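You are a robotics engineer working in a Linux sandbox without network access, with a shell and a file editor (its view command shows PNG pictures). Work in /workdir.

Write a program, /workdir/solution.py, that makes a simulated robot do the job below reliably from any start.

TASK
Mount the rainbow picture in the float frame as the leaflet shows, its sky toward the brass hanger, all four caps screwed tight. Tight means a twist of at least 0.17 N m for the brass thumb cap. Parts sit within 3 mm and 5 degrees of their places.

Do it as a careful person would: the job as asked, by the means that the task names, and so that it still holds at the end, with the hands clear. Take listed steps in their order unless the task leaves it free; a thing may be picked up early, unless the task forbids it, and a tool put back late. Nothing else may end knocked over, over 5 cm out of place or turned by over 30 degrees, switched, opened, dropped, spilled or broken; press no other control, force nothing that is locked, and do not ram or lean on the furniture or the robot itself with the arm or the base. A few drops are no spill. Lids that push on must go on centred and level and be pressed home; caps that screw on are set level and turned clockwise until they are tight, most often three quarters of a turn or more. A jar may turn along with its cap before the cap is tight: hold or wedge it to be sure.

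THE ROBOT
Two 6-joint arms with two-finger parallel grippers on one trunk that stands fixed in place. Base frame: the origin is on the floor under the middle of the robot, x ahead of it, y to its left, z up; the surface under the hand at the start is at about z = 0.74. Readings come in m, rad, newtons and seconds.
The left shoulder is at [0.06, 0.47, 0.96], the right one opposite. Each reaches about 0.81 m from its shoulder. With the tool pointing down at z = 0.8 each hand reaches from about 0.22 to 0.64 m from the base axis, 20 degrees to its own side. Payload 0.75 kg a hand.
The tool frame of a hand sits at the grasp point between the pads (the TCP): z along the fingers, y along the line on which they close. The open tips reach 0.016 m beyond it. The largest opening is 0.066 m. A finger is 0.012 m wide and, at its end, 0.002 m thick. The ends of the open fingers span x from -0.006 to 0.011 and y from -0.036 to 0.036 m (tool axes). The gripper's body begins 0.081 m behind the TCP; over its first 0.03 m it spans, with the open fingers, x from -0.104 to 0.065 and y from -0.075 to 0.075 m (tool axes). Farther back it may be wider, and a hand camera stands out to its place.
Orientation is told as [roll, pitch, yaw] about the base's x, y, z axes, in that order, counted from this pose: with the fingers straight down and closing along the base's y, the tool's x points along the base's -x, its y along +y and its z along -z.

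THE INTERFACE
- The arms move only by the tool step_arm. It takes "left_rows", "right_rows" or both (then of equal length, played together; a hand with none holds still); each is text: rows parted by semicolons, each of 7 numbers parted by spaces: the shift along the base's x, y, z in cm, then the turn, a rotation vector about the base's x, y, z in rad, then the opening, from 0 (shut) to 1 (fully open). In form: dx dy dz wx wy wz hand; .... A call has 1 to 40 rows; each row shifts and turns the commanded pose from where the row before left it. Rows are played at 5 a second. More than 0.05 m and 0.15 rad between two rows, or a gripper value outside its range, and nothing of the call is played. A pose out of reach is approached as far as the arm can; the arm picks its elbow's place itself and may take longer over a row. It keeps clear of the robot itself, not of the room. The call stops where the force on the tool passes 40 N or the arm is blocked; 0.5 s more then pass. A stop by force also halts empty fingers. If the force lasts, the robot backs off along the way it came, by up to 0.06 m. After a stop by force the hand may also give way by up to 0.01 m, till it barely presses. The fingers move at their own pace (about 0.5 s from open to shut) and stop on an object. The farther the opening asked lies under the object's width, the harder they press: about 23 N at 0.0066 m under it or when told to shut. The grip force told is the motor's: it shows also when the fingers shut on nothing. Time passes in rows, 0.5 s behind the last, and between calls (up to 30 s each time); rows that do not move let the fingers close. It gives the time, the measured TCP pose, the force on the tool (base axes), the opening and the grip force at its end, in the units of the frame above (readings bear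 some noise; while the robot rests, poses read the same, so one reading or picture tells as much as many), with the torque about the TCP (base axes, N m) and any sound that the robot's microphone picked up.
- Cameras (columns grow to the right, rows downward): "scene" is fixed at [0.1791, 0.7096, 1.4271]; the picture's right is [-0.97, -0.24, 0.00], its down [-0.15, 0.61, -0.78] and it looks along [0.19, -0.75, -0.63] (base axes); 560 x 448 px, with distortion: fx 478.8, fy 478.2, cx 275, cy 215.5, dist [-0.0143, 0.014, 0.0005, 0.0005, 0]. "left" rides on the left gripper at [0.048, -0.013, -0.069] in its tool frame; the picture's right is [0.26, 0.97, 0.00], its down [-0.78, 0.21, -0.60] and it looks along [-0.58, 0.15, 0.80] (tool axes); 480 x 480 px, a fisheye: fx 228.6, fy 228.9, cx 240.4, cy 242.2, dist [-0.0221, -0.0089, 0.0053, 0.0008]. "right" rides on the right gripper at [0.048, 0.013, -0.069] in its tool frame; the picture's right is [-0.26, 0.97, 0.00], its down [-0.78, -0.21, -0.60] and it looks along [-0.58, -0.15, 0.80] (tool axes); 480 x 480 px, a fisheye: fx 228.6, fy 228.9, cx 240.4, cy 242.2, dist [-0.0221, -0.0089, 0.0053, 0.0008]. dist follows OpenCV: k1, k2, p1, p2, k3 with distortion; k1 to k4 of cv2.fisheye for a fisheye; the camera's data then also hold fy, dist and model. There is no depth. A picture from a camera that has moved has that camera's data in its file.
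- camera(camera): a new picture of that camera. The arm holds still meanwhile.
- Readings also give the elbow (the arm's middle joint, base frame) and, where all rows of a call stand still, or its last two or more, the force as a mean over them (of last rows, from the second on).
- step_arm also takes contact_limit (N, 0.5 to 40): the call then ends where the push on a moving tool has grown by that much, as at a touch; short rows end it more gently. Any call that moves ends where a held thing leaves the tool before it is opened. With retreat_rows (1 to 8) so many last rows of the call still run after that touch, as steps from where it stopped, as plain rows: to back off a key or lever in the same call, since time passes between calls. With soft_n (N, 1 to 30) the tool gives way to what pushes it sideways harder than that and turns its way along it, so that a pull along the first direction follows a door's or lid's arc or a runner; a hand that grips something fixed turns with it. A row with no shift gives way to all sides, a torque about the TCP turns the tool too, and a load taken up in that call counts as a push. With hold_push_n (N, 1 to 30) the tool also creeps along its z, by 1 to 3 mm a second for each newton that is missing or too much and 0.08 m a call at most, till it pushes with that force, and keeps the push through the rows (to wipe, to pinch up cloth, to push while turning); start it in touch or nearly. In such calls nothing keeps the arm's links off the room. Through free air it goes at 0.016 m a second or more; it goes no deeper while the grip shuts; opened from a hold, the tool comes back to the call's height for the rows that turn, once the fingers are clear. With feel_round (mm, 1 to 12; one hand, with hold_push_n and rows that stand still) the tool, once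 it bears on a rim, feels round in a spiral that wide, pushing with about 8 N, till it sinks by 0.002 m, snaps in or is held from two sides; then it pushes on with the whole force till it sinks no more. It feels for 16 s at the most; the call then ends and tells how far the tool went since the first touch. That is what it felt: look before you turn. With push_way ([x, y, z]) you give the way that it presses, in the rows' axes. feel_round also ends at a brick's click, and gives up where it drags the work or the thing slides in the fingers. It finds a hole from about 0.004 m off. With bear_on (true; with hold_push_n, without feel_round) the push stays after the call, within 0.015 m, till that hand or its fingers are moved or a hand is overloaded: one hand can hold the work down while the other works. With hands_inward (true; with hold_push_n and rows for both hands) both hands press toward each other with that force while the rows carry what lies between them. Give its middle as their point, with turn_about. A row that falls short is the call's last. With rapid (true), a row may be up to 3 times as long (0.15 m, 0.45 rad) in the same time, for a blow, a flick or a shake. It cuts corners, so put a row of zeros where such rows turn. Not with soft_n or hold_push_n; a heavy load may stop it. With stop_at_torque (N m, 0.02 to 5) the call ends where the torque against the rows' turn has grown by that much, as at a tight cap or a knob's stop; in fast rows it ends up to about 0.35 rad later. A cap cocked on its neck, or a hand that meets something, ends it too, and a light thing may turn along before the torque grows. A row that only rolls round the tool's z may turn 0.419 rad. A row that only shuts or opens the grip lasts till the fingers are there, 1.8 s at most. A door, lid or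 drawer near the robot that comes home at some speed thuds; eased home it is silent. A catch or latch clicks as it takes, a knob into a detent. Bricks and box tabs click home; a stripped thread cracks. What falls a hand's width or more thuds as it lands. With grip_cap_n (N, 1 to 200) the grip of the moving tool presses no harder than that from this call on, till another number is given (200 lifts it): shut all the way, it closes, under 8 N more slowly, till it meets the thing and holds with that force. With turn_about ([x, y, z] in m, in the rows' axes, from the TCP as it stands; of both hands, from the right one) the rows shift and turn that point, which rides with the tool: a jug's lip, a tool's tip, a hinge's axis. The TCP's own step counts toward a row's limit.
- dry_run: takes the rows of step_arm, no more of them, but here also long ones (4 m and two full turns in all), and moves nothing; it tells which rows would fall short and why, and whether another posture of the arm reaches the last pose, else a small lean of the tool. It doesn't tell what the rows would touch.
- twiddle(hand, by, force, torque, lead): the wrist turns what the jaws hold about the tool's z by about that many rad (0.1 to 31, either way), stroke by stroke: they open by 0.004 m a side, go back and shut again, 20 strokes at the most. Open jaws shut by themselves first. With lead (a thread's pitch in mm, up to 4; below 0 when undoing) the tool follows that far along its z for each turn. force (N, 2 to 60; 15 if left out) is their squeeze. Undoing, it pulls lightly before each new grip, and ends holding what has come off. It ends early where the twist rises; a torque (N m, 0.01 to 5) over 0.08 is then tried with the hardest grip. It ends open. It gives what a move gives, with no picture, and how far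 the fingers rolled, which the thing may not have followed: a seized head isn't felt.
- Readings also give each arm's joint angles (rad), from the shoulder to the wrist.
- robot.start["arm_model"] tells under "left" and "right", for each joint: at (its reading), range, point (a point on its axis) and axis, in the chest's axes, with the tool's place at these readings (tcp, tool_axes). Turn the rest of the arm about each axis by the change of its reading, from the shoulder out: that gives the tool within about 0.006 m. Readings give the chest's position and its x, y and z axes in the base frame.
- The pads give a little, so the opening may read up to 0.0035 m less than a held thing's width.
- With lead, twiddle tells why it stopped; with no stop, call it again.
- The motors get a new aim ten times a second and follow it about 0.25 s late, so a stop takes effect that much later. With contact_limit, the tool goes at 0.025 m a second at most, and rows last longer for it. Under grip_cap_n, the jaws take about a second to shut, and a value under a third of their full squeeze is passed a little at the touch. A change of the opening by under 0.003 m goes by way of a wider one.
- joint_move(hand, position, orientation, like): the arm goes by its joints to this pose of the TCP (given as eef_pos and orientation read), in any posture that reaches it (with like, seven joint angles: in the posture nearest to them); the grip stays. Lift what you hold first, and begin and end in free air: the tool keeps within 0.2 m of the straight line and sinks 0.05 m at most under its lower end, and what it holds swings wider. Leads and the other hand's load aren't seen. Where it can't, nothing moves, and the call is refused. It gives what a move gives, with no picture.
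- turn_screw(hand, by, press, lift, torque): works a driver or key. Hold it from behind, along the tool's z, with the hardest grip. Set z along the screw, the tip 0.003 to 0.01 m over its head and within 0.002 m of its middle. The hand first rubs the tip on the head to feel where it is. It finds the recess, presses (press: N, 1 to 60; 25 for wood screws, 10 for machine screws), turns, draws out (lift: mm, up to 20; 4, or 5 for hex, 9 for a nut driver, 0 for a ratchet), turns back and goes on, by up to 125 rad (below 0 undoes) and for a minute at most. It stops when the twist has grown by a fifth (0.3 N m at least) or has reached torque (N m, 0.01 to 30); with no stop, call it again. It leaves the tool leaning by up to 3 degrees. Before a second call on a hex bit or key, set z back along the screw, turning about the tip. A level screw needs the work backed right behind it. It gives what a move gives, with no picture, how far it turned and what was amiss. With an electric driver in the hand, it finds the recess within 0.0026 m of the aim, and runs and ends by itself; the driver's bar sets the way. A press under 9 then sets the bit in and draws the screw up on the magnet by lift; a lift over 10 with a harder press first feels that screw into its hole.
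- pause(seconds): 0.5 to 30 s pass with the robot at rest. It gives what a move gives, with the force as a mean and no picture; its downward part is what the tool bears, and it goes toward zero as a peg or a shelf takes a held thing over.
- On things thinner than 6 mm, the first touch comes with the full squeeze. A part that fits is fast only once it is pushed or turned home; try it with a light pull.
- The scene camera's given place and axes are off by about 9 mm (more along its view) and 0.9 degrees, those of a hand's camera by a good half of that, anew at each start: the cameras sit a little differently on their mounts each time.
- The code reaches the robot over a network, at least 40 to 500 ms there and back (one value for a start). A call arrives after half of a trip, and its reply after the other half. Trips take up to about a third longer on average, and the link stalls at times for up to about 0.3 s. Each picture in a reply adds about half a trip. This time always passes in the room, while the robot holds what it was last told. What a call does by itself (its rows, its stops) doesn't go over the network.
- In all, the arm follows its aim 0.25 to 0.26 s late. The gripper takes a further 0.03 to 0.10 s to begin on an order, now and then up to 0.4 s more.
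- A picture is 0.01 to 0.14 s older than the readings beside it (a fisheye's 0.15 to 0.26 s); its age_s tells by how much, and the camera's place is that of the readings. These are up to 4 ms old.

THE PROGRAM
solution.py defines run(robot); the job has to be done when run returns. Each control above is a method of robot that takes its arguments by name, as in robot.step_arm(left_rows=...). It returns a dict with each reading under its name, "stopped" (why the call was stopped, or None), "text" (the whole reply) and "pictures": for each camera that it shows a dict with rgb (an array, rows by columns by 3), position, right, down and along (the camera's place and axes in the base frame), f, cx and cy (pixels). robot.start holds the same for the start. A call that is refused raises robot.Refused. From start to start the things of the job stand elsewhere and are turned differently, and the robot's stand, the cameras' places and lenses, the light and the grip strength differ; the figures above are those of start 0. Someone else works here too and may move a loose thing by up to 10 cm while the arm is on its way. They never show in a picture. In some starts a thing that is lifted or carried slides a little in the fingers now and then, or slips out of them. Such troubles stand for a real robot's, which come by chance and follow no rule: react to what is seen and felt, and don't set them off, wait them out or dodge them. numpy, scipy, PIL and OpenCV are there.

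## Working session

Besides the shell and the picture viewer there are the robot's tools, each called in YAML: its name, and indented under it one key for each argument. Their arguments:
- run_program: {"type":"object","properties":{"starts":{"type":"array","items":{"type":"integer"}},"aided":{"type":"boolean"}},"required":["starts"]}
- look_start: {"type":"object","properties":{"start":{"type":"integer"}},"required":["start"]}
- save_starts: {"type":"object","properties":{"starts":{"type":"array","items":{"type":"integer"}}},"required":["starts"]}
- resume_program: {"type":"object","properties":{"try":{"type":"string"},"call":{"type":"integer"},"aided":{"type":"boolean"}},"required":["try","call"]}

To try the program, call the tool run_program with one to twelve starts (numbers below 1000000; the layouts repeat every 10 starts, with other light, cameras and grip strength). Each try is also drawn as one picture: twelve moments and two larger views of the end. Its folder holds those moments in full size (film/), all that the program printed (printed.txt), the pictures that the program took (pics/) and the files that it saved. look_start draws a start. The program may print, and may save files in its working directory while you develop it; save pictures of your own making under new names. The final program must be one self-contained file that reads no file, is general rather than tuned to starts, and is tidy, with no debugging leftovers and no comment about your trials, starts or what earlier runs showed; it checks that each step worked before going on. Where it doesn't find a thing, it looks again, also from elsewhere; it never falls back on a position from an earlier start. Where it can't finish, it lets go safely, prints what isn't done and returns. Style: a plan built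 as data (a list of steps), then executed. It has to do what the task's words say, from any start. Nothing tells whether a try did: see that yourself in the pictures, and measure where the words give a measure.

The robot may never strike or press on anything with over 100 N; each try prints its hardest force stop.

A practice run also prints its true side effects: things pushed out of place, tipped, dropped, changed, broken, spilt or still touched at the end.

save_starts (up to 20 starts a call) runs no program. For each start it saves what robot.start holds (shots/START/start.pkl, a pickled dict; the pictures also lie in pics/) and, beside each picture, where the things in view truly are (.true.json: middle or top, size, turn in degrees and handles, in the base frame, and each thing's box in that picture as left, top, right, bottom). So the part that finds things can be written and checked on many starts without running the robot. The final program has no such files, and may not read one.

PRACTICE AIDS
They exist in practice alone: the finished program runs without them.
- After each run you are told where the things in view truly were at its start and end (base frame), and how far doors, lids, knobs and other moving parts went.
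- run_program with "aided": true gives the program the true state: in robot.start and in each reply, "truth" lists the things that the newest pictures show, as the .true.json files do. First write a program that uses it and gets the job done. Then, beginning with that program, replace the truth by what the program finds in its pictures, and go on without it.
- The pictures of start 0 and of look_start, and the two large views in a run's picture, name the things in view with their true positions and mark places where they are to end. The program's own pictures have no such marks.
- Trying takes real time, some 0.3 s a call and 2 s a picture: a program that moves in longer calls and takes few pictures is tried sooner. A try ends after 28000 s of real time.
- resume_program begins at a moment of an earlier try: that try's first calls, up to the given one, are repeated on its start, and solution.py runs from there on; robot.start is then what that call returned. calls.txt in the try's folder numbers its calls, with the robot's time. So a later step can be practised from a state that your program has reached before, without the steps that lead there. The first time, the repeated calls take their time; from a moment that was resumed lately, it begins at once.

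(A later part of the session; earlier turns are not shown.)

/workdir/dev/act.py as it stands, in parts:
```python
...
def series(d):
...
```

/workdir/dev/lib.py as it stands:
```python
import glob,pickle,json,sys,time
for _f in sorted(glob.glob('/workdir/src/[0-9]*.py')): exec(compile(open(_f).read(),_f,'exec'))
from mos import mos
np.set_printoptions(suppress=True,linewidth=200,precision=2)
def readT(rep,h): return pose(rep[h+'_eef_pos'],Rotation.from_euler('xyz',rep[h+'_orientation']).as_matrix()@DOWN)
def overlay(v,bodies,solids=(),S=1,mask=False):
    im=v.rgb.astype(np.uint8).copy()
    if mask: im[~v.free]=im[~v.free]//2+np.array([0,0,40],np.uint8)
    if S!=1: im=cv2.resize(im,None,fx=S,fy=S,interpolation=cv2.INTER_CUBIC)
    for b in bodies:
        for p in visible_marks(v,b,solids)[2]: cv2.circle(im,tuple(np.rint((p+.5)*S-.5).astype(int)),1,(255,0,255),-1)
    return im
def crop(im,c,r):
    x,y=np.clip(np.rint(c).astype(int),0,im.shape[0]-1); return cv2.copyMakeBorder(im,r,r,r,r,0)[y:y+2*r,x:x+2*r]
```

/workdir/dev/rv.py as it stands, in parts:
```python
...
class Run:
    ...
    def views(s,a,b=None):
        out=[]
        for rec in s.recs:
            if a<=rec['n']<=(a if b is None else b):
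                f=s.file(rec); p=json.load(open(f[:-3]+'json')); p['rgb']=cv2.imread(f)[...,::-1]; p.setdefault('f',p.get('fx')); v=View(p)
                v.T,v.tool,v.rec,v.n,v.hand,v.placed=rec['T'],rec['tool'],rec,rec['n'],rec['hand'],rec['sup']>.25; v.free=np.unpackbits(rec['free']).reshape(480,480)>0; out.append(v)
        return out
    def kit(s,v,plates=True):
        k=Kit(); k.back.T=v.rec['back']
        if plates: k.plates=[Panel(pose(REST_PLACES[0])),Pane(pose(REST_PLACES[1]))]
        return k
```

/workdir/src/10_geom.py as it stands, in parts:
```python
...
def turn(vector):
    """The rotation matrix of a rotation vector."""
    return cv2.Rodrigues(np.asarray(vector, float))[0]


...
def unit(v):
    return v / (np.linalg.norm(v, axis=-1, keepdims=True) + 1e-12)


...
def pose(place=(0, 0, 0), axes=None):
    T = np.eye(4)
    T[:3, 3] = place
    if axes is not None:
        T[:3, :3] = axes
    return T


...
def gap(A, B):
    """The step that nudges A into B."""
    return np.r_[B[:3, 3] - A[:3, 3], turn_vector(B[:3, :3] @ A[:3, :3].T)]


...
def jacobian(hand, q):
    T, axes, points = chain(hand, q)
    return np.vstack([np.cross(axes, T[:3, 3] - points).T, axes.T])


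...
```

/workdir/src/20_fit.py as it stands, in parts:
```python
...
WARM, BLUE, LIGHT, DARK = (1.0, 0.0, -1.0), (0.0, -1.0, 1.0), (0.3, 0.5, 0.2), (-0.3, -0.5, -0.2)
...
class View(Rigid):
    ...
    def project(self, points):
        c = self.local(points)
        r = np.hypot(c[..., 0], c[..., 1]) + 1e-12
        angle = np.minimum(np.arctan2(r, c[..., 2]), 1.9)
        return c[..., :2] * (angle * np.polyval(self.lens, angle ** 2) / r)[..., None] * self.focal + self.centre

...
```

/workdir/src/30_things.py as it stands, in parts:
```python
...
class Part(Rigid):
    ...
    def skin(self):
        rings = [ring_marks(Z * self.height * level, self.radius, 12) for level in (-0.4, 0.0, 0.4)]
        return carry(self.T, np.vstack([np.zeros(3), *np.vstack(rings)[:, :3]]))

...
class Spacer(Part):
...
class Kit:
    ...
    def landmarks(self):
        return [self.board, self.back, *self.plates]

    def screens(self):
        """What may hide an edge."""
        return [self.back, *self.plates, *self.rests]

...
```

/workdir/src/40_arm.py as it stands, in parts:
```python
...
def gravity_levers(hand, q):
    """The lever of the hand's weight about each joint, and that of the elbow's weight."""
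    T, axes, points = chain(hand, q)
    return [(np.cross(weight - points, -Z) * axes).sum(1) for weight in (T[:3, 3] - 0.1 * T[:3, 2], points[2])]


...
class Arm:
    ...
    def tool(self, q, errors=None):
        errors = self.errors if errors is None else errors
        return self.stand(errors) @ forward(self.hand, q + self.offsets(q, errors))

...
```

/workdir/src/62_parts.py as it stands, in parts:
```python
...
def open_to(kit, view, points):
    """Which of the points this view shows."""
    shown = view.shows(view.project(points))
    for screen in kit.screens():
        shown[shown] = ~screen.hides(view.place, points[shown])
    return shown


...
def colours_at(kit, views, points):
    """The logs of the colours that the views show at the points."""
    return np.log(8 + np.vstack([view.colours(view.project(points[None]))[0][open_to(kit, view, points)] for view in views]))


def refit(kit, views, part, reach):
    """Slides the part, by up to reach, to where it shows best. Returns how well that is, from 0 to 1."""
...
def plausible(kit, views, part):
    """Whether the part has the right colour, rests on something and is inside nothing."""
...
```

```bash
cd /workdir; grep -v "torque grew" runs/011_start54/out.txt | grep -A200 "== screw on the top right" | grep -v "refit pick\|load steer" | cut -c1-130 | head -40; echo; grep -v "torque grew" runs/011_start57/out.txt | grep -A200 "== screw on the bottom right" | grep -v "refit pick\|load steer" | cut -c1-130 | head -34
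```

```text
511  == screw on the top right cap t=1059 [-6.6 -0.6] -2.38 T(-5 -3 34 y-92 t0)
511  pick cap(-144 -25 16)0.74 right cost 0.00 lean -0
518   caught 23.10 [0.0 0.0 0.2]
520   load bring 0.66 0.68 [0.2 0.1 -0.6 3.1] at [51.3 -91.0 84.4] T(53 -91 84 y175 t0) sup 0.78 F [-0.9 -0.4 2.4]
524   load slip_on 0.66 0.69 [0.2 0.1 -0.6 5.5] at [50.8 -89.6 65.1] T(52 -89 64 y175 t0) sup 0.80 F [-2.1 -2.2 8.4]
532   load slip_on 0.67 0.67 [0.3 0.1 -0.7 1.9] at [50.0 -89.5 61.0] T(51 -90 60 y175 t0) sup 0.80 F [-15.7 -7.5 4.1]
532  slip_on True
535   refit release 0.69 [50.2 -89.8 60.4] T(51 -90 60 y175 t0) sup 0.80
543   close r [0.9 -0.1 0.8]
546   turn r 0.00 5.40 5.40 True M [10.0 16.0 13.0] w 23.00 33.00 T(52 -90 60 y-135 t0) [-6.6 -2.8]
554   close r [-0.6 -0.1 -1.9]
557   turn r 0.00 5.40 5.40 True M [13.0 -1.0 9.0] w 23.10 33.80 T(51 -90 59 y-85 t0) [-6.2 -3.0]
563   close r [0.4 -1.2 -0.7]
566   turn r 0.00 5.40 5.40 True M [21.0 12.0 10.0] w 23.00 33.10 T(51 -91 58 y-33 t0) [-6.6 -3.4]
574   close r [1.3 -0.1 1.3]
577   turn r 0.00 5.40 5.40 True M [-18.0 18.0 13.0] w 23.00 33.20 T(51 -91 57 y19 t0) [-6.1 -3.9]
585   close r [0.9 -0.4 -0.6]
588   turn r 0.00 5.40 5.40 True M [-4.0 -5.0 54.0] w 21.50 33.60 T(43 -96 57 y150 t0) [-6.2 -4.1]
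592  weak view right 0.24 [[19, 43], [50, 243]]
594  weak view right 0.25 [[19, 41], [52, 246]]
596  weak view right 0.25 [[18, 39], [52, 244]]
598  weak view right 0.26 [[19, 39], [55, 247]]
599   close r [-2.4 -1.9 -1.5]
600  LOST cap(51 -90 60)0.74 came off its stud 0.00 T(90 -85 56 y161 t0)
603  weak view right 0.30 [[38, 50], [22, 146]]
605  weak view right 0.25 [[44, 81], [31, 220]]
605   refit shows_at 0.13 [49.9 -90.0 60.4] T(89 -85 56 y161 t0) sup 0.30
607  weak view right 0.33 [[71, 86], [28, 216]]
609  weak view right 0.24 [[34, 50], [43, 272]]
611  weak view right 0.39 [[80, 110], [62, 257]]
613  weak view right 0.37 [[58, 69], [20, 140]]
615  weak view right 0.40 [[54, 73], [28, 133]]
617  weak view right 0.37 [[52, 84], [71, 246]]
617  inspect capL109(95 -89 21)0.33 -> None T(89 -85 56 y161 t0)
619  weak view right 0.43 [[52, 62], [19, 102]]
621  weak view right 0.41 [[23, 31], [56, 161]]
623  weak view right 0.36 [[54, 75], [64, 248]]
623  inspect capL133(97 -94 21)0.32 -> None T(89 -85 56 y161 t0)
623  parts cap(25 -331 16)0.69 cap(109 -330 16)0.73
655   hollow 1 [-0.2 -0.6 -0.1]

536  == screw on the bottom right cap t=1230 [-12.2 10.1] 1.59 T(-7 10 34 y-89 t0)
536  pick cap(81 -144 16)0.75 right cost 0.00 lean -0
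544   caught 22.90 [0.3 0.0 0.1]
546   load bring 0.66 0.70 [0.1 0.1 -0.9 8.2] at [-71.4 -74.8 83.9] T(-69 -74 82 y90 t0) sup 0.75 F [1.0 1.3 2.3]
552   load slip_on 0.67 0.70 [0.1 0.1 -1.1 6.1] at [-68.7 -77.0 61.5] T(-66 -77 60 y91 t0) sup 0.71 F [-2.6 -2.2 7.5]
552  slip_on True
555   refit release 0.68 [-68.4 -77.1 60.4] T(-66 -77 60 y91 t0) sup 0.84
561   close r [0.4 -0.2 -0.0]
564   turn r 0.00 5.40 5.40 True M [10.0 -26.0 13.0] w 22.90 30.20 T(-66 -77 60 y141 t0) [-10.8 8.7]
568   close r [-0.1 0.4 -1.8]
571   turn r 0.00 5.40 5.40 True M [3.0 17.0 11.0] w 21.70 30.20 T(-67 -78 59 y-170 t0) [-11.0 8.2]
582   close r [1.7 2.9 2.2]
585   turn r 0.00 5.40 5.40 True M [-6.0 12.0 6.0] w 21.60 30.00 T(-68 -78 58 y-124 t0) [-12.3 7.1]
593   close r [0.2 -0.0 0.3]
596   turn r 0.00 5.40 5.40 True M [-5.0 23.0 9.0] w 22.70 29.70 T(-68 -78 57 y-74 t0) [-12.1 7.2]
600   close r [1.4 0.5 -1.2]
603  !! step_arm stopped in row 22 (right hand): the held thing left the tool; the commanded pose is now the measured one {'stoppe
603   turn r 0.00 5.40 5.10 False M [10.0 -7.0 -13.0] w 0.00 23.80 T(-66 -63 56 y74 t0) [-11.7 7.1]
607  weak view right 0.26 [[17, 23], [24, 139]]
609  weak view right 0.27 [[18, 24], [27, 143]]
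611  weak view right 0.27 [[18, 24], [27, 143]]
611   close r [-0.1 -0.1 0.2]
612  LOST cap(-68 -78 60)0.75 came off its stud 0.10 T(-95 -92 56 y71 t0)
615  weak view right 0.35 [[34, 40], [76, 277]]
617  weak view right 0.40 [[78, 91], [88, 324]]
617   refit shows_at 0.13 [-73.2 -80.3 60.4] T(-95 -92 56 y71 t0) sup 0.35
629  inspect capL161(-95 -92 60)0.38 -> None T(-95 -92 56 y71 t0)
629  parts
661  inspect cap(-97 -91 56)0.57 -> None T(-95 -92 56 y71 t0)
661  parts
693   hollow 1 [-0.4 -0.3 -0.3]
693  inspect cap(-97 -91 56)0.62 -> cap(-97 -90 56)0.61 T(-95 -92 56 y71 t0)
693  parts cap(-97 -90 56)0.61
693  TROUBLE a cap came off its stud
```

```bash
cd /workdir; for s in 0 1 2 3 5 6 8 9; do echo "5$s: $(grep 'weak view' runs/011_start5$s/out.txt | sed 's/weak view //;s/[][,]//g;s/ight//;s/eft//' | head -14 | tr '\n' '|')"; done; echo; for s in 0 3 9; do grep -B5 -A6 "LOST" runs/011_start5$s/out.txt | cut -c1-150 | grep -v "hollow\|parts"; done
```

```text
50: 69  l 0.22 7 9 0 0 11 74 0 0|606  r 0.27 14 25 7 53|608  r 0.14 10 20 4 81|610  r 0.14 8 21 6 84|
51: 
52: 123  l 0.29 10 42 31 97 0 0|125  l 0.27 10 46 31 109 0 0|402  r 0.49 11 17 14 33|
53: 116  r 0.45 28 38 7 39 0 0|
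55: 129  l 0.14 4 23 2 25 0 0|131  l 0.14 3 16 0 4 0 0|133  l 0.15 2 11 0 7 0 0|135  l 0.17 3 13 0 9 0 0|137  l 0.19 3 11 0 6 0 0|139  l 0.15 3 13 0 8 0 0|273  r 0.54 37 44 9 40|
56: 515  r 0.33 13 41 15 43|
58: 693  l 0.00 0 0 0 0 0 0|
59: 

70   caught 16.70 [0.1 -0.0 0.3]
72   load bring 0.29 0.35 [-0.6 -0.3 -0.4 2.5] at [-138.1 57.7 44.0] T(-134 59 44 y117 t0) sup 0.52 F [1.1 -1.8 4.1]
74   load steer 0.34 0.34 [-0.7 -0.1 -0.5 1.1] at [-133.0 61.5 23.3] T(-129 62 23 y117 t1) sup 0.48 F [-1.7 1.2 3.1]
78   refit release 0.33 [-133.8 59.3 18.0] T(-129 62 18 y117 t0) sup 0.66
82   refit shows_at 0.29 [-133.0 62.4 18.0] T(-129 62 18 y117 t0) sup 0.82
82  LOST spacer(-133 62 18)0.74 did not stay where it was put 66.00 T(-129 62 18 y117 t0)
89  TROUBLE a spacer did not stay where it was put
92  pick spacerU(-40 398 18)0.69 left cost 0.00 lean -0
94   refit pick 0.77 [-40.1 398.8 18.0] T(-40 398 18 y45 t0) sup 0.56
96   refit pick 0.62 [-40.5 398.4 18.0] T(-40 398 18 y45 t0) sup 0.50
98   refit pick 0.55 [-40.5 398.1 18.0] T(-40 398 18 y45 t0) sup 0.51
--
138  let_down True
143   plate mount_plate 0.83 [1.6 -0.3 24.2] [0.0 0.0 0.0] T(1 0 26 y-90 t0) T(-0 0 34 y-90 t0)
143  == put on the top left spacer t=326 [0.2 -0.4] 0.10 T(-0 0 34 y-90 t0)
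143  pick spacer(173 192 9)0.70 left cost 0.17 lean -17
146   refit pick 0.24 [176.7 187.8 9.0] T(186 138 9 y-41 t0) sup 0.58
146  LOST spacer(177 188 9)0.70 was no longer in its place 31.80 T(186 138 9 y-41 t0)
153  TROUBLE a spacer was no longer in its place
156  pick spacer(193 106 9)0.72 left cost 1.75 lean -28
158   refit pick 0.76 [193.4 105.7 9.0] T(193 106 9 y-41 t0) sup 0.72
160   refit pick 0.75 [192.8 106.2 9.0] T(193 106 9 y-41 t0) sup 0.42
162   refit pick 0.68 [192.4 106.0 9.0] T(193 106 9 y-41 t0) sup 0.45
--
305   refit pick 0.53 [-135.2 58.0 16.5] T(-135 58 17 y154 t0) sup 0.71
307   refit pick 0.62 [-135.2 58.3 16.5] T(-135 58 17 y154 t0) sup 0.69
308   caught 22.80 [0.8 0.0 -0.3]
309  !! step_arm stopped in row 9 (left hand): the held thing left the tool; the commanded pose is now the measured one {'stopped in row 9 (left hand)
309  TROUBLE the left arm was held up on its way
310  LOST cap(-135 58 16)0.75 slipped out of the hand 0.00 T(-133 104 16 y-160 t180)
349  inspect cap(-133 104 16)0.75 -> capU(-133 104 16)0.59 T(-133 104 16 y-160 t180)
349  TROUBLE a cap slipped out of the hand
350  pick capU(-133 104 16)0.59 right cost 4.11 lean 135
153   refit shows_at 0.59 [60.7 -85.6 35.2] T(60 -86 36 y-102 t0) sup 0.82
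153  == put on the bottom left spacer t=325 [0.4 -0.2] 0.03 T(0 0 34 y-90 t0)
153  pick spacer(171 229 9)0.71 left cost 2.04 lean -39
156   refit pick 0.74 [170.7 230.0 9.0] T(171 228 9 y128 t0) sup 0.67
158   refit pick 0.01 [170.3 231.4 9.0] T(199 178 9 y127 t0) sup 0.71
158  LOST spacer(170 231 9)0.71 was no longer in its place 31.40 T(199 178 9 y127 t0)
171  inspect spacer(199 178 9)0.59 -> spacerU(199 179 9)0.58 T(199 178 9 y127 t0)
171  TROUBLE a spacer was no longer in its place
174  pick spacer(-131 53 18)0.72 right cost 0.00 lean -0
176   refit pick 0.54 [-130.9 53.3 18.0] T(-131 53 18 y-130 t0) sup 0.77
178   refit pick 0.47 [-131.2 53.6 18.0] T(-131 53 18 y-130 t0) sup 0.70
238   refit pick 0.63 [-141.0 -11.4 16.5] T(-141 -12 16 y-21 t0) sup 0.78
240   refit pick 0.55 [-140.9 -11.6 16.5] T(-141 -12 16 y-21 t0) sup 0.79
243   caught 22.60 [-0.8 0.0 0.8]
244  !! step_arm stopped in row 12 (left hand): the held thing left the tool; the commanded pose is now the measured one {'stopped in row 12 (left han
244  TROUBLE the left arm was held up on its way
245  LOST cap(-141 -12 16)0.74 slipped out of the hand 0.10 T(-128 -82 16 y-129 t0)
259  inspect cap(-64 21 56)0.66 -> cap(-64 21 56)0.61 T(-63 20 56 y10 t0)
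259  TROUBLE a cap slipped out of the hand
261  pick cap(-64 21 56)0.61 left cost 0.02 lean -6
263   refit pick 0.68 [-63.6 21.0 55.7] T(-63 20 56 y10 t0) sup 0.73
```

```bash
cd /workdir; sed -n '/^6[0-9] /p' runs/011_start50/out.txt | cut -c1-150; grep "inspect" runs/011_start58/out.txt | cut -c1-110 | sed -n 5,16p; cd dev; cat > t.py <<'EOF'
from rv import *
r=Run('011_start58'); V=r.views(1,26); k=r.kit(V[-1]); p=np.array([-.037,.421,.009]); ims=[]
for v in V:
    s=v.place-p
    if open_to(k,v,p[None])[0] and np.linalg.norm(s)<.3:
        print(v.n,v.hand,v.rec['sup'],np.linalg.norm(s).round(2),unit(s)[2].round(2),v.project(p)); im=overlay(v,k.landmarks(),k.screens()); cv2.circle(im,tuple(np.int32(v.project(p))),18,(255,0,255)); ims.append(im)
ims=ims[-2:]
r=Run('011_start50')
for n in (69,72): v=r.views(n)[0]; k=r.kit(v); ims.append(overlay(v,k.landmarks(),k.screens()))
r=Run('011_start55'); v=r.views(133)[0]; k=r.kit(v,False); ims.append(overlay(v,k.landmarks(),k.screens()))
r=Run('011_start52'); v=r.views(123)[0]; k=r.kit(v,False); ims.append(overlay(v,k.landmarks(),k.screens()))
cv2.imwrite('a.png',np.vstack([np.hstack(ims[:3]),np.hstack(ims[-3:])])[...,::-1])
EOF
OMP_NUM_THREADS=1 python3 t.py
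```

```text
61   lop 0.93
61   lop -0.66
61  == make room for the picture t=145 [0.2 -0.7] -0.02 T(-0 0 34 y-90 t0)
61  pick spacer(-76 378 18)0.74 left cost 1.15 lean -17
63   refit pick 0.77 [-75.8 378.1 18.0] T(-76 378 18 y-176 t0) sup 0.91
65   refit pick 0.73 [-75.8 378.0 18.0] T(-76 378 18 y-176 t0) sup 0.89
67   refit pick 0.60 [-76.6 379.5 18.0] T(-76 379 18 y-175 t0) sup 0.36
69  weak view left 0.22 [[7, 9], [0, 0], [11, 74], [0, 0]]
69   refit pick 0.27 [-76.9 381.1 18.0] T(-77 384 18 y-175 t0) sup 0.22
57  inspect spacerL91(-37 421 9)0.57 -> None T(-37 421 8 y0 t90)
64  inspect spacerL89(-135 178 46)0.34 -> None T(-150 47 18 y126 t0)
70  inspect spacerL0(-135 177 46)0.34 -> None T(-150 47 18 y126 t0)
102  inspect spacerL90(-37 421 9)0.61 -> None T(-37 421 8 y0 t90)
109  inspect spacerL3(-116 210 46)0.31 -> None T(-150 47 18 y126 t0)
141  inspect spacerL91(-37 421 9)0.60 -> None T(-37 421 8 y0 t90)
148  inspect spacerL0(-136 177 46)0.34 -> None T(-150 47 18 y126 t0)
180  inspect spacerL90(-37 421 9)0.63 -> None T(-37 421 8 y0 t90)
328  inspect spacerL92(-37 421 9)0.62 -> None T(-37 421 8 y0 t90)
335  inspect spacerL93(208 -66 9)0.30 -> None T(60 -85 36 y154 t0)
368  inspect spacerL90(-37 421 9)0.61 -> None T(-37 421 8 y0 t90)
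372  inspect spacerL90(133 469 9)0.37 -> None T(-37 421 8 y0 t90)
11 left 0.8913955799816422 0.2 0.91 [231.33 206.55]
13 left 0.8431451128032746 0.26 0.8 [395.65 111.67]
```

View /workdir/dev/a.png

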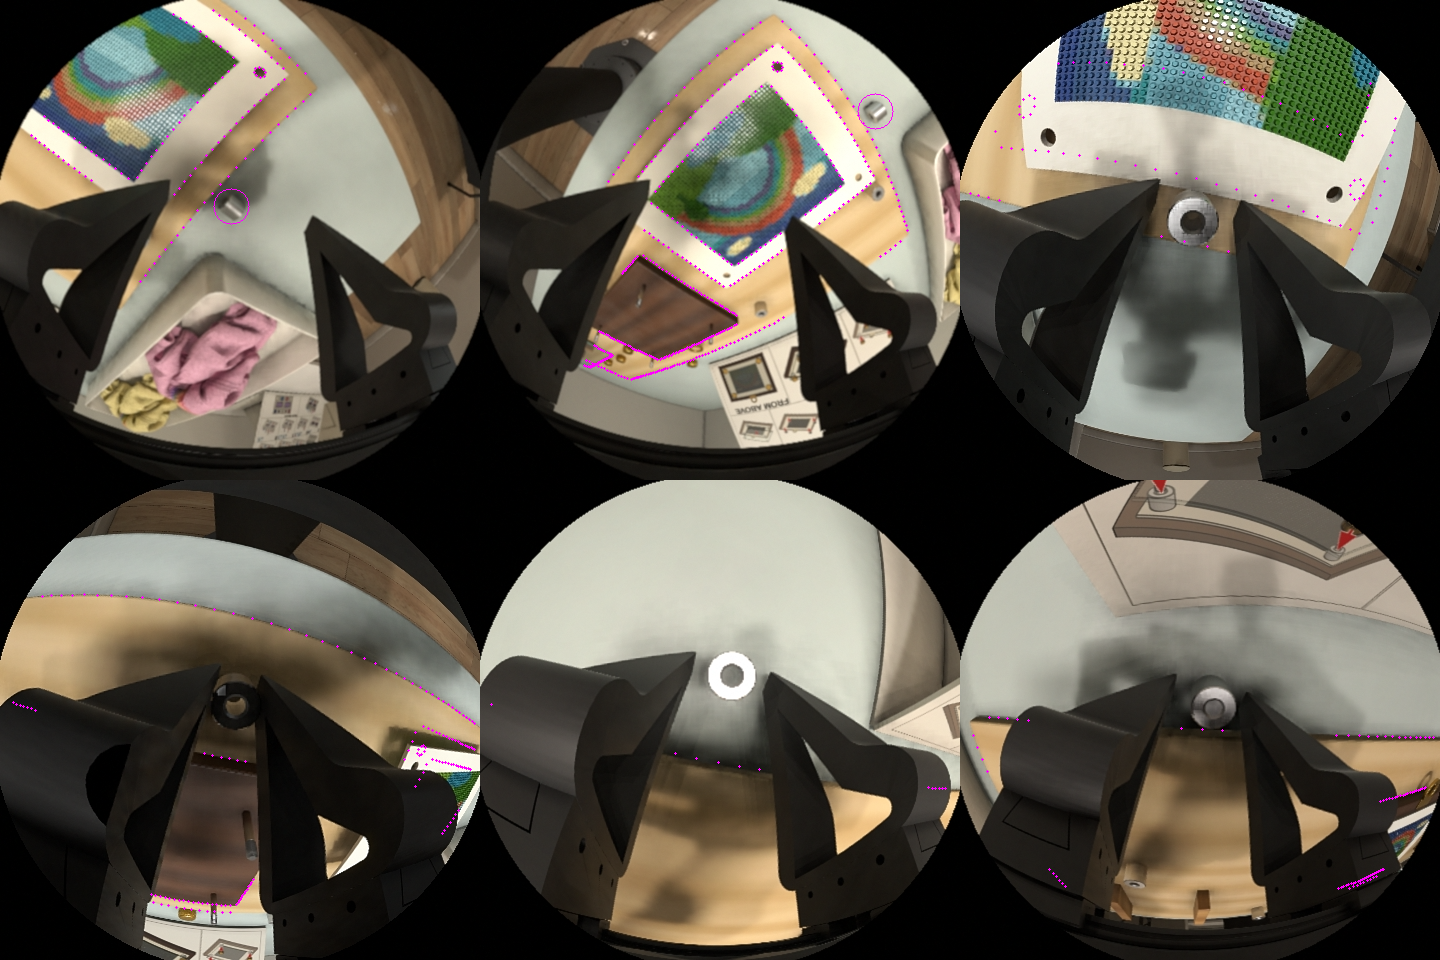

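```bash
cd /workdir/dev; cat > t.py <<'EOF'
from rv import *
r=Run('011_start50')
for n in (63,65,67,69,72,74,78,80,82):
    T=r.log[n][2]['truth']; v=r.views(n)[0]
    print(n,[(t['name'][:5],np.int32(np.round((t['centre']-r.O)*1e3)).tolist(),t['yaw']) for t in T if 'gem' in t['name'] or 'board' in t['name']],'tool',v.tool[:3,3]*1e3,'aim',gap(v.rec['aim'],v.tool)*1e3,'%.2f'%v.rec['sup'])
for n in (66,68,70): print(r.log[n][2]['left_wrist_force'],r.log[n][2]['left_joint angles'],r.log[n][2]['left_eef_pos'],r.log[n][2]['time'],r.log[n+1][2].get('time'))
r=Run('011_start58'); V=r.views(52,57); k=r.kit(V[0]); p=Spacer(pose((-.037,.421,.009),turn(Z*np.pi/2)@turn(Y*np.pi/2)))
print(refit(k,V,p,.003),plausible(k,V,p),np.quantile(colours_at(k,V,p.place+.6*(p.skin()-p.place))@WARM,[.3,.7]),[refit(k,[v],p,.003) for v in V],[v.rec['sup'] for v in V])
cv2.imwrite('a.png',np.hstack([overlay(v,k.landmarks()+[p],k.screens(),mask=True) for v in V])[...,::-1])
EOF
OMP_NUM_THREADS=1 python3 t.py
```

```text
63 [('rainb', [-70, 270, 36], -90.0), ('frame', [-10, 0, 16], -90.0)] tool [-74.74 382.25  89.44] aim [ 0.09 -0.53  0.24 -2.04  0.29 -0.45] 0.91
65 [('rainb', [-70, 270, 36], -90.0), ('frame', [-10, 0, 16], -90.0)] tool [-76.53 383.08  57.07] aim [-0.72  0.09  0.3  -0.28  0.03  3.18] 0.89
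67 [('rainb', [-70, 278, 55], -90.0), ('frame', [-10, 0, 16], -90.0)] tool [-75.87 383.57  27.06] aim [ 0.2   0.25 -1.21 -6.97 -2.95  0.52] 0.36
69 [('rainb', [-67, 283, 52], -87.0), ('frame', [-10, 0, 16], -90.0)] tool [-77.54 386.35  29.07] aim [-0.95  1.73  0.33  4.68  3.76  5.04] 0.22
72 [('rainb', [-65, 277, 36], -85.0), ('frame', [-10, 0, 16], -90.0)] tool [-133.54   58.03   54.86] aim [-1.29 -0.55 -0.13 -1.5  -2.73 -1.36] 0.52
74 [('rainb', [-65, 277, 36], -85.0), ('frame', [-10, 0, 16], -90.0)] tool [-128.57   61.53   34.04] aim [ 1.92  1.31 -0.72  5.25  1.18  3.16] 0.48
78 [('rainb', [-65, 277, 36], -85.0), ('frame', [-10, 0, 16], -90.0)] tool [-130.23   60.13  109.9 ] aim [ 0.35  0.13 -1.08 -3.48  3.61 -2.49] 0.66
80 [('rainb', [-65, 277, 36], -85.0), ('frame', [-10, 0, 16], -90.0)] tool [-120.99   65.43  112.74] aim [ 1.01 -0.05 -0.7   3.49 -0.01  5.16] 0.82
82 [('rainb', [-65, 277, 36], -85.0), ('frame', [-10, 0, 16], -90.0)] tool [-140.61   71.22  112.68] aim [-1.14 -0.31 -0.55 -0.5  -4.68 -2.44] 0.61
[2.5, -1.5, 5.1] [0.314, 0.293, 0.0, 2.403, 0.702, 0.401, 1.204] [0.3283, 0.33, 0.7675] 172.0 None
[-0.5, 0.4, 4.7] [0.314, 0.286, 0.0, 2.409, 0.67, 0.403, 1.243] [0.3261, 0.3325, 0.7681] 173.9 None
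[0.6, 1.8, 2.2] [0.314, 0.286, 0.0, 2.409, 0.667, 0.398, 1.243] [0.3268, 0.333, 0.768] 175.1 179.7
0.3924934433223711 True [0.09 0.15] [np.float64(0.39319611843819025), np.float64(0.5420101027495497), np.float64(0.26987756860887313)] [np.float64(0.6749404113139909), np.float64(0.8934882940303361), np.float64(0.8537858453772336)]
```

View /workdir/dev/a.png

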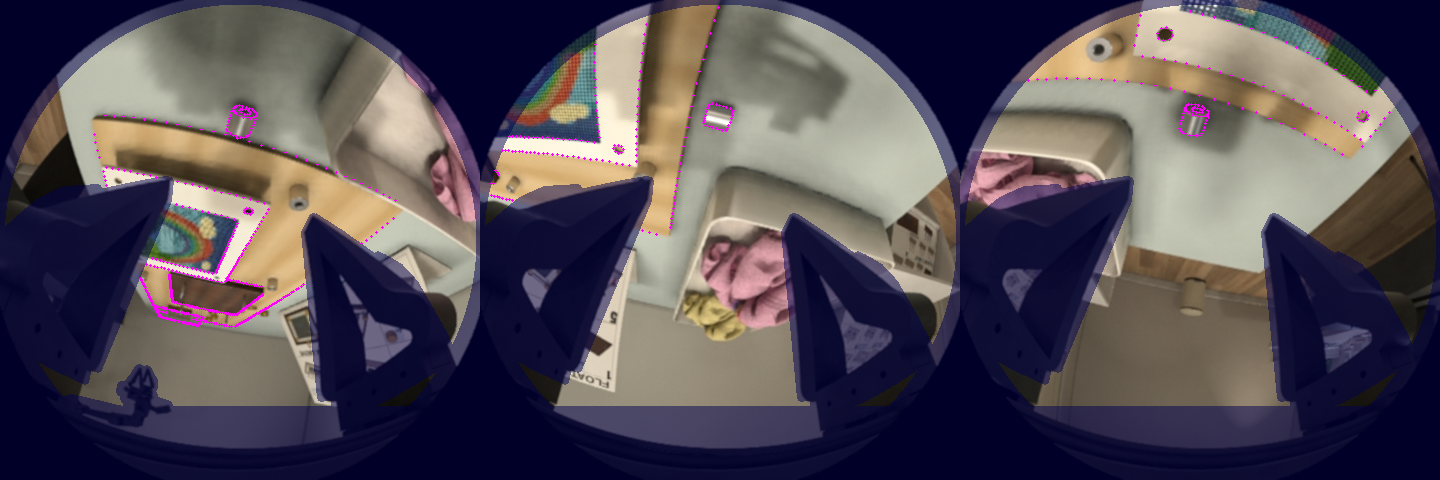

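```bash
cd /workdir/dev; cat > t.py <<'EOF'
from act import *
S=[s for d in sorted(glob.glob('../runs/011_*')) for s in series(d)]
print({k for s in S for k in s['r'] if 'mean' in k})
for j in range(6):
    A=[];b=[]
    for s in S:
        d=np.diff(s['Q'][:,j]); dr=np.sign(s['q'][j]-s['qp'][j])
        if abs(s['q'][j]-s['qp'][j])<.02 or (np.sign(d[np.abs(d)>.001])!=dr).any() or s['r'][s['h']+'_grasp_force']>3: continue
        hl,el=gravity_levers(s['h'],s['q']); tau=-jacobian(s['h'],s['q']).T@np.r_[s['r'][s['h']+'_wrist_force'],s['r'][s['h']+'_ft_torque']]
        load=9.81*(hl[j]*(1.2 if j<3 else .7)+(el[j]*.7 if j==1 else 0))
        A.append([dr,dr*abs(load),load]); b.append(tau[j])
    A=np.array(A);b=np.array(b); x=np.linalg.lstsq(A,b,rcond=1e-6)[0]; print(j,len(b),'f0 %.3f c %.3f bias %.3f'%tuple(x),'sd %.3f'%(b-A@x).std(),'load',np.percentile(np.abs(A[:,2]),[10,90]))
from rv import Run
r=Run('011_start52')
for n in range(380,396):
    k=r.log[n]
    if k[0]!='camera': print(n,k[2]['left_eef_pos'],k[2]['left_gripper_width'],bool(k[2]['stopped']))
EOF
OMP_NUM_THREADS=1 python3 t.py
```

```text
{'right_mean force', 'left_mean force'}
0 1052 f0 0.379 c 0.000 bias 0.000 sd 0.643 load [0. 0.]
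1 1185 f0 -0.256 c 0.097 bias -0.053 sd 1.256 load [3.72 8.97]
2 1039 f0 2.107 c 0.137 bias -0.060 sd 1.327 load [2.77 3.81]
3 835 f0 -0.033 c -0.559 bias -0.923 sd 0.242 load [0.   0.32]
4 1169 f0 -0.209 c 1.359 bias 0.851 sd 1.913 load [0.01 0.32]
5 1295 f0 0.084 c 0.000 bias 0.000 sd 0.040 load [0. 0.]
380 [0.465, 0.047, 0.8095] 0.042 False
381 [0.4654, 0.0465, 0.8092] 0.023 False
382 [0.4664, 0.0452, 0.8092] 0.0229 True
383 [0.4662, 0.0439, 0.809] 0.0416 False
384 [0.4636, 0.0425, 0.8068] 0.0417 False
386 [0.4689, 0.0499, 0.8074] 0.0414 False
388 [0.4649, 0.0451, 0.8068] 0.0414 False
390 [0.4669, 0.0473, 0.8071] 0.0414 False
392 [0.4672, 0.0464, 0.8068] 0.0227 False
393 [0.4652, 0.047, 0.8066] 0.0227 True
394 [0.465, 0.0464, 0.8066] 0.0415 False
395 [0.4651, 0.0467, 0.8477] 0.0415 False
```

```bash
cd /workdir && ls && wc -l src/* && cat build.sh
```

```text
build.sh
dev
old
pics
runs
shots
solution.py
src
start0
   15 src/00_head.py
  115 src/10_geom.py
  230 src/20_fit.py
  247 src/30_things.py
  185 src/40_arm.py
  196 src/50_rig.py
  104 src/60_find.py
  172 src/62_parts.py
  274 src/70_small.py
  220 src/75_plates.py
   70 src/80_screw.py
   48 src/90_plan.py
 1876 total
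#!/bin/sh
cd /workdir; cat src/[0-9]*.py "$@" > solution.py
```

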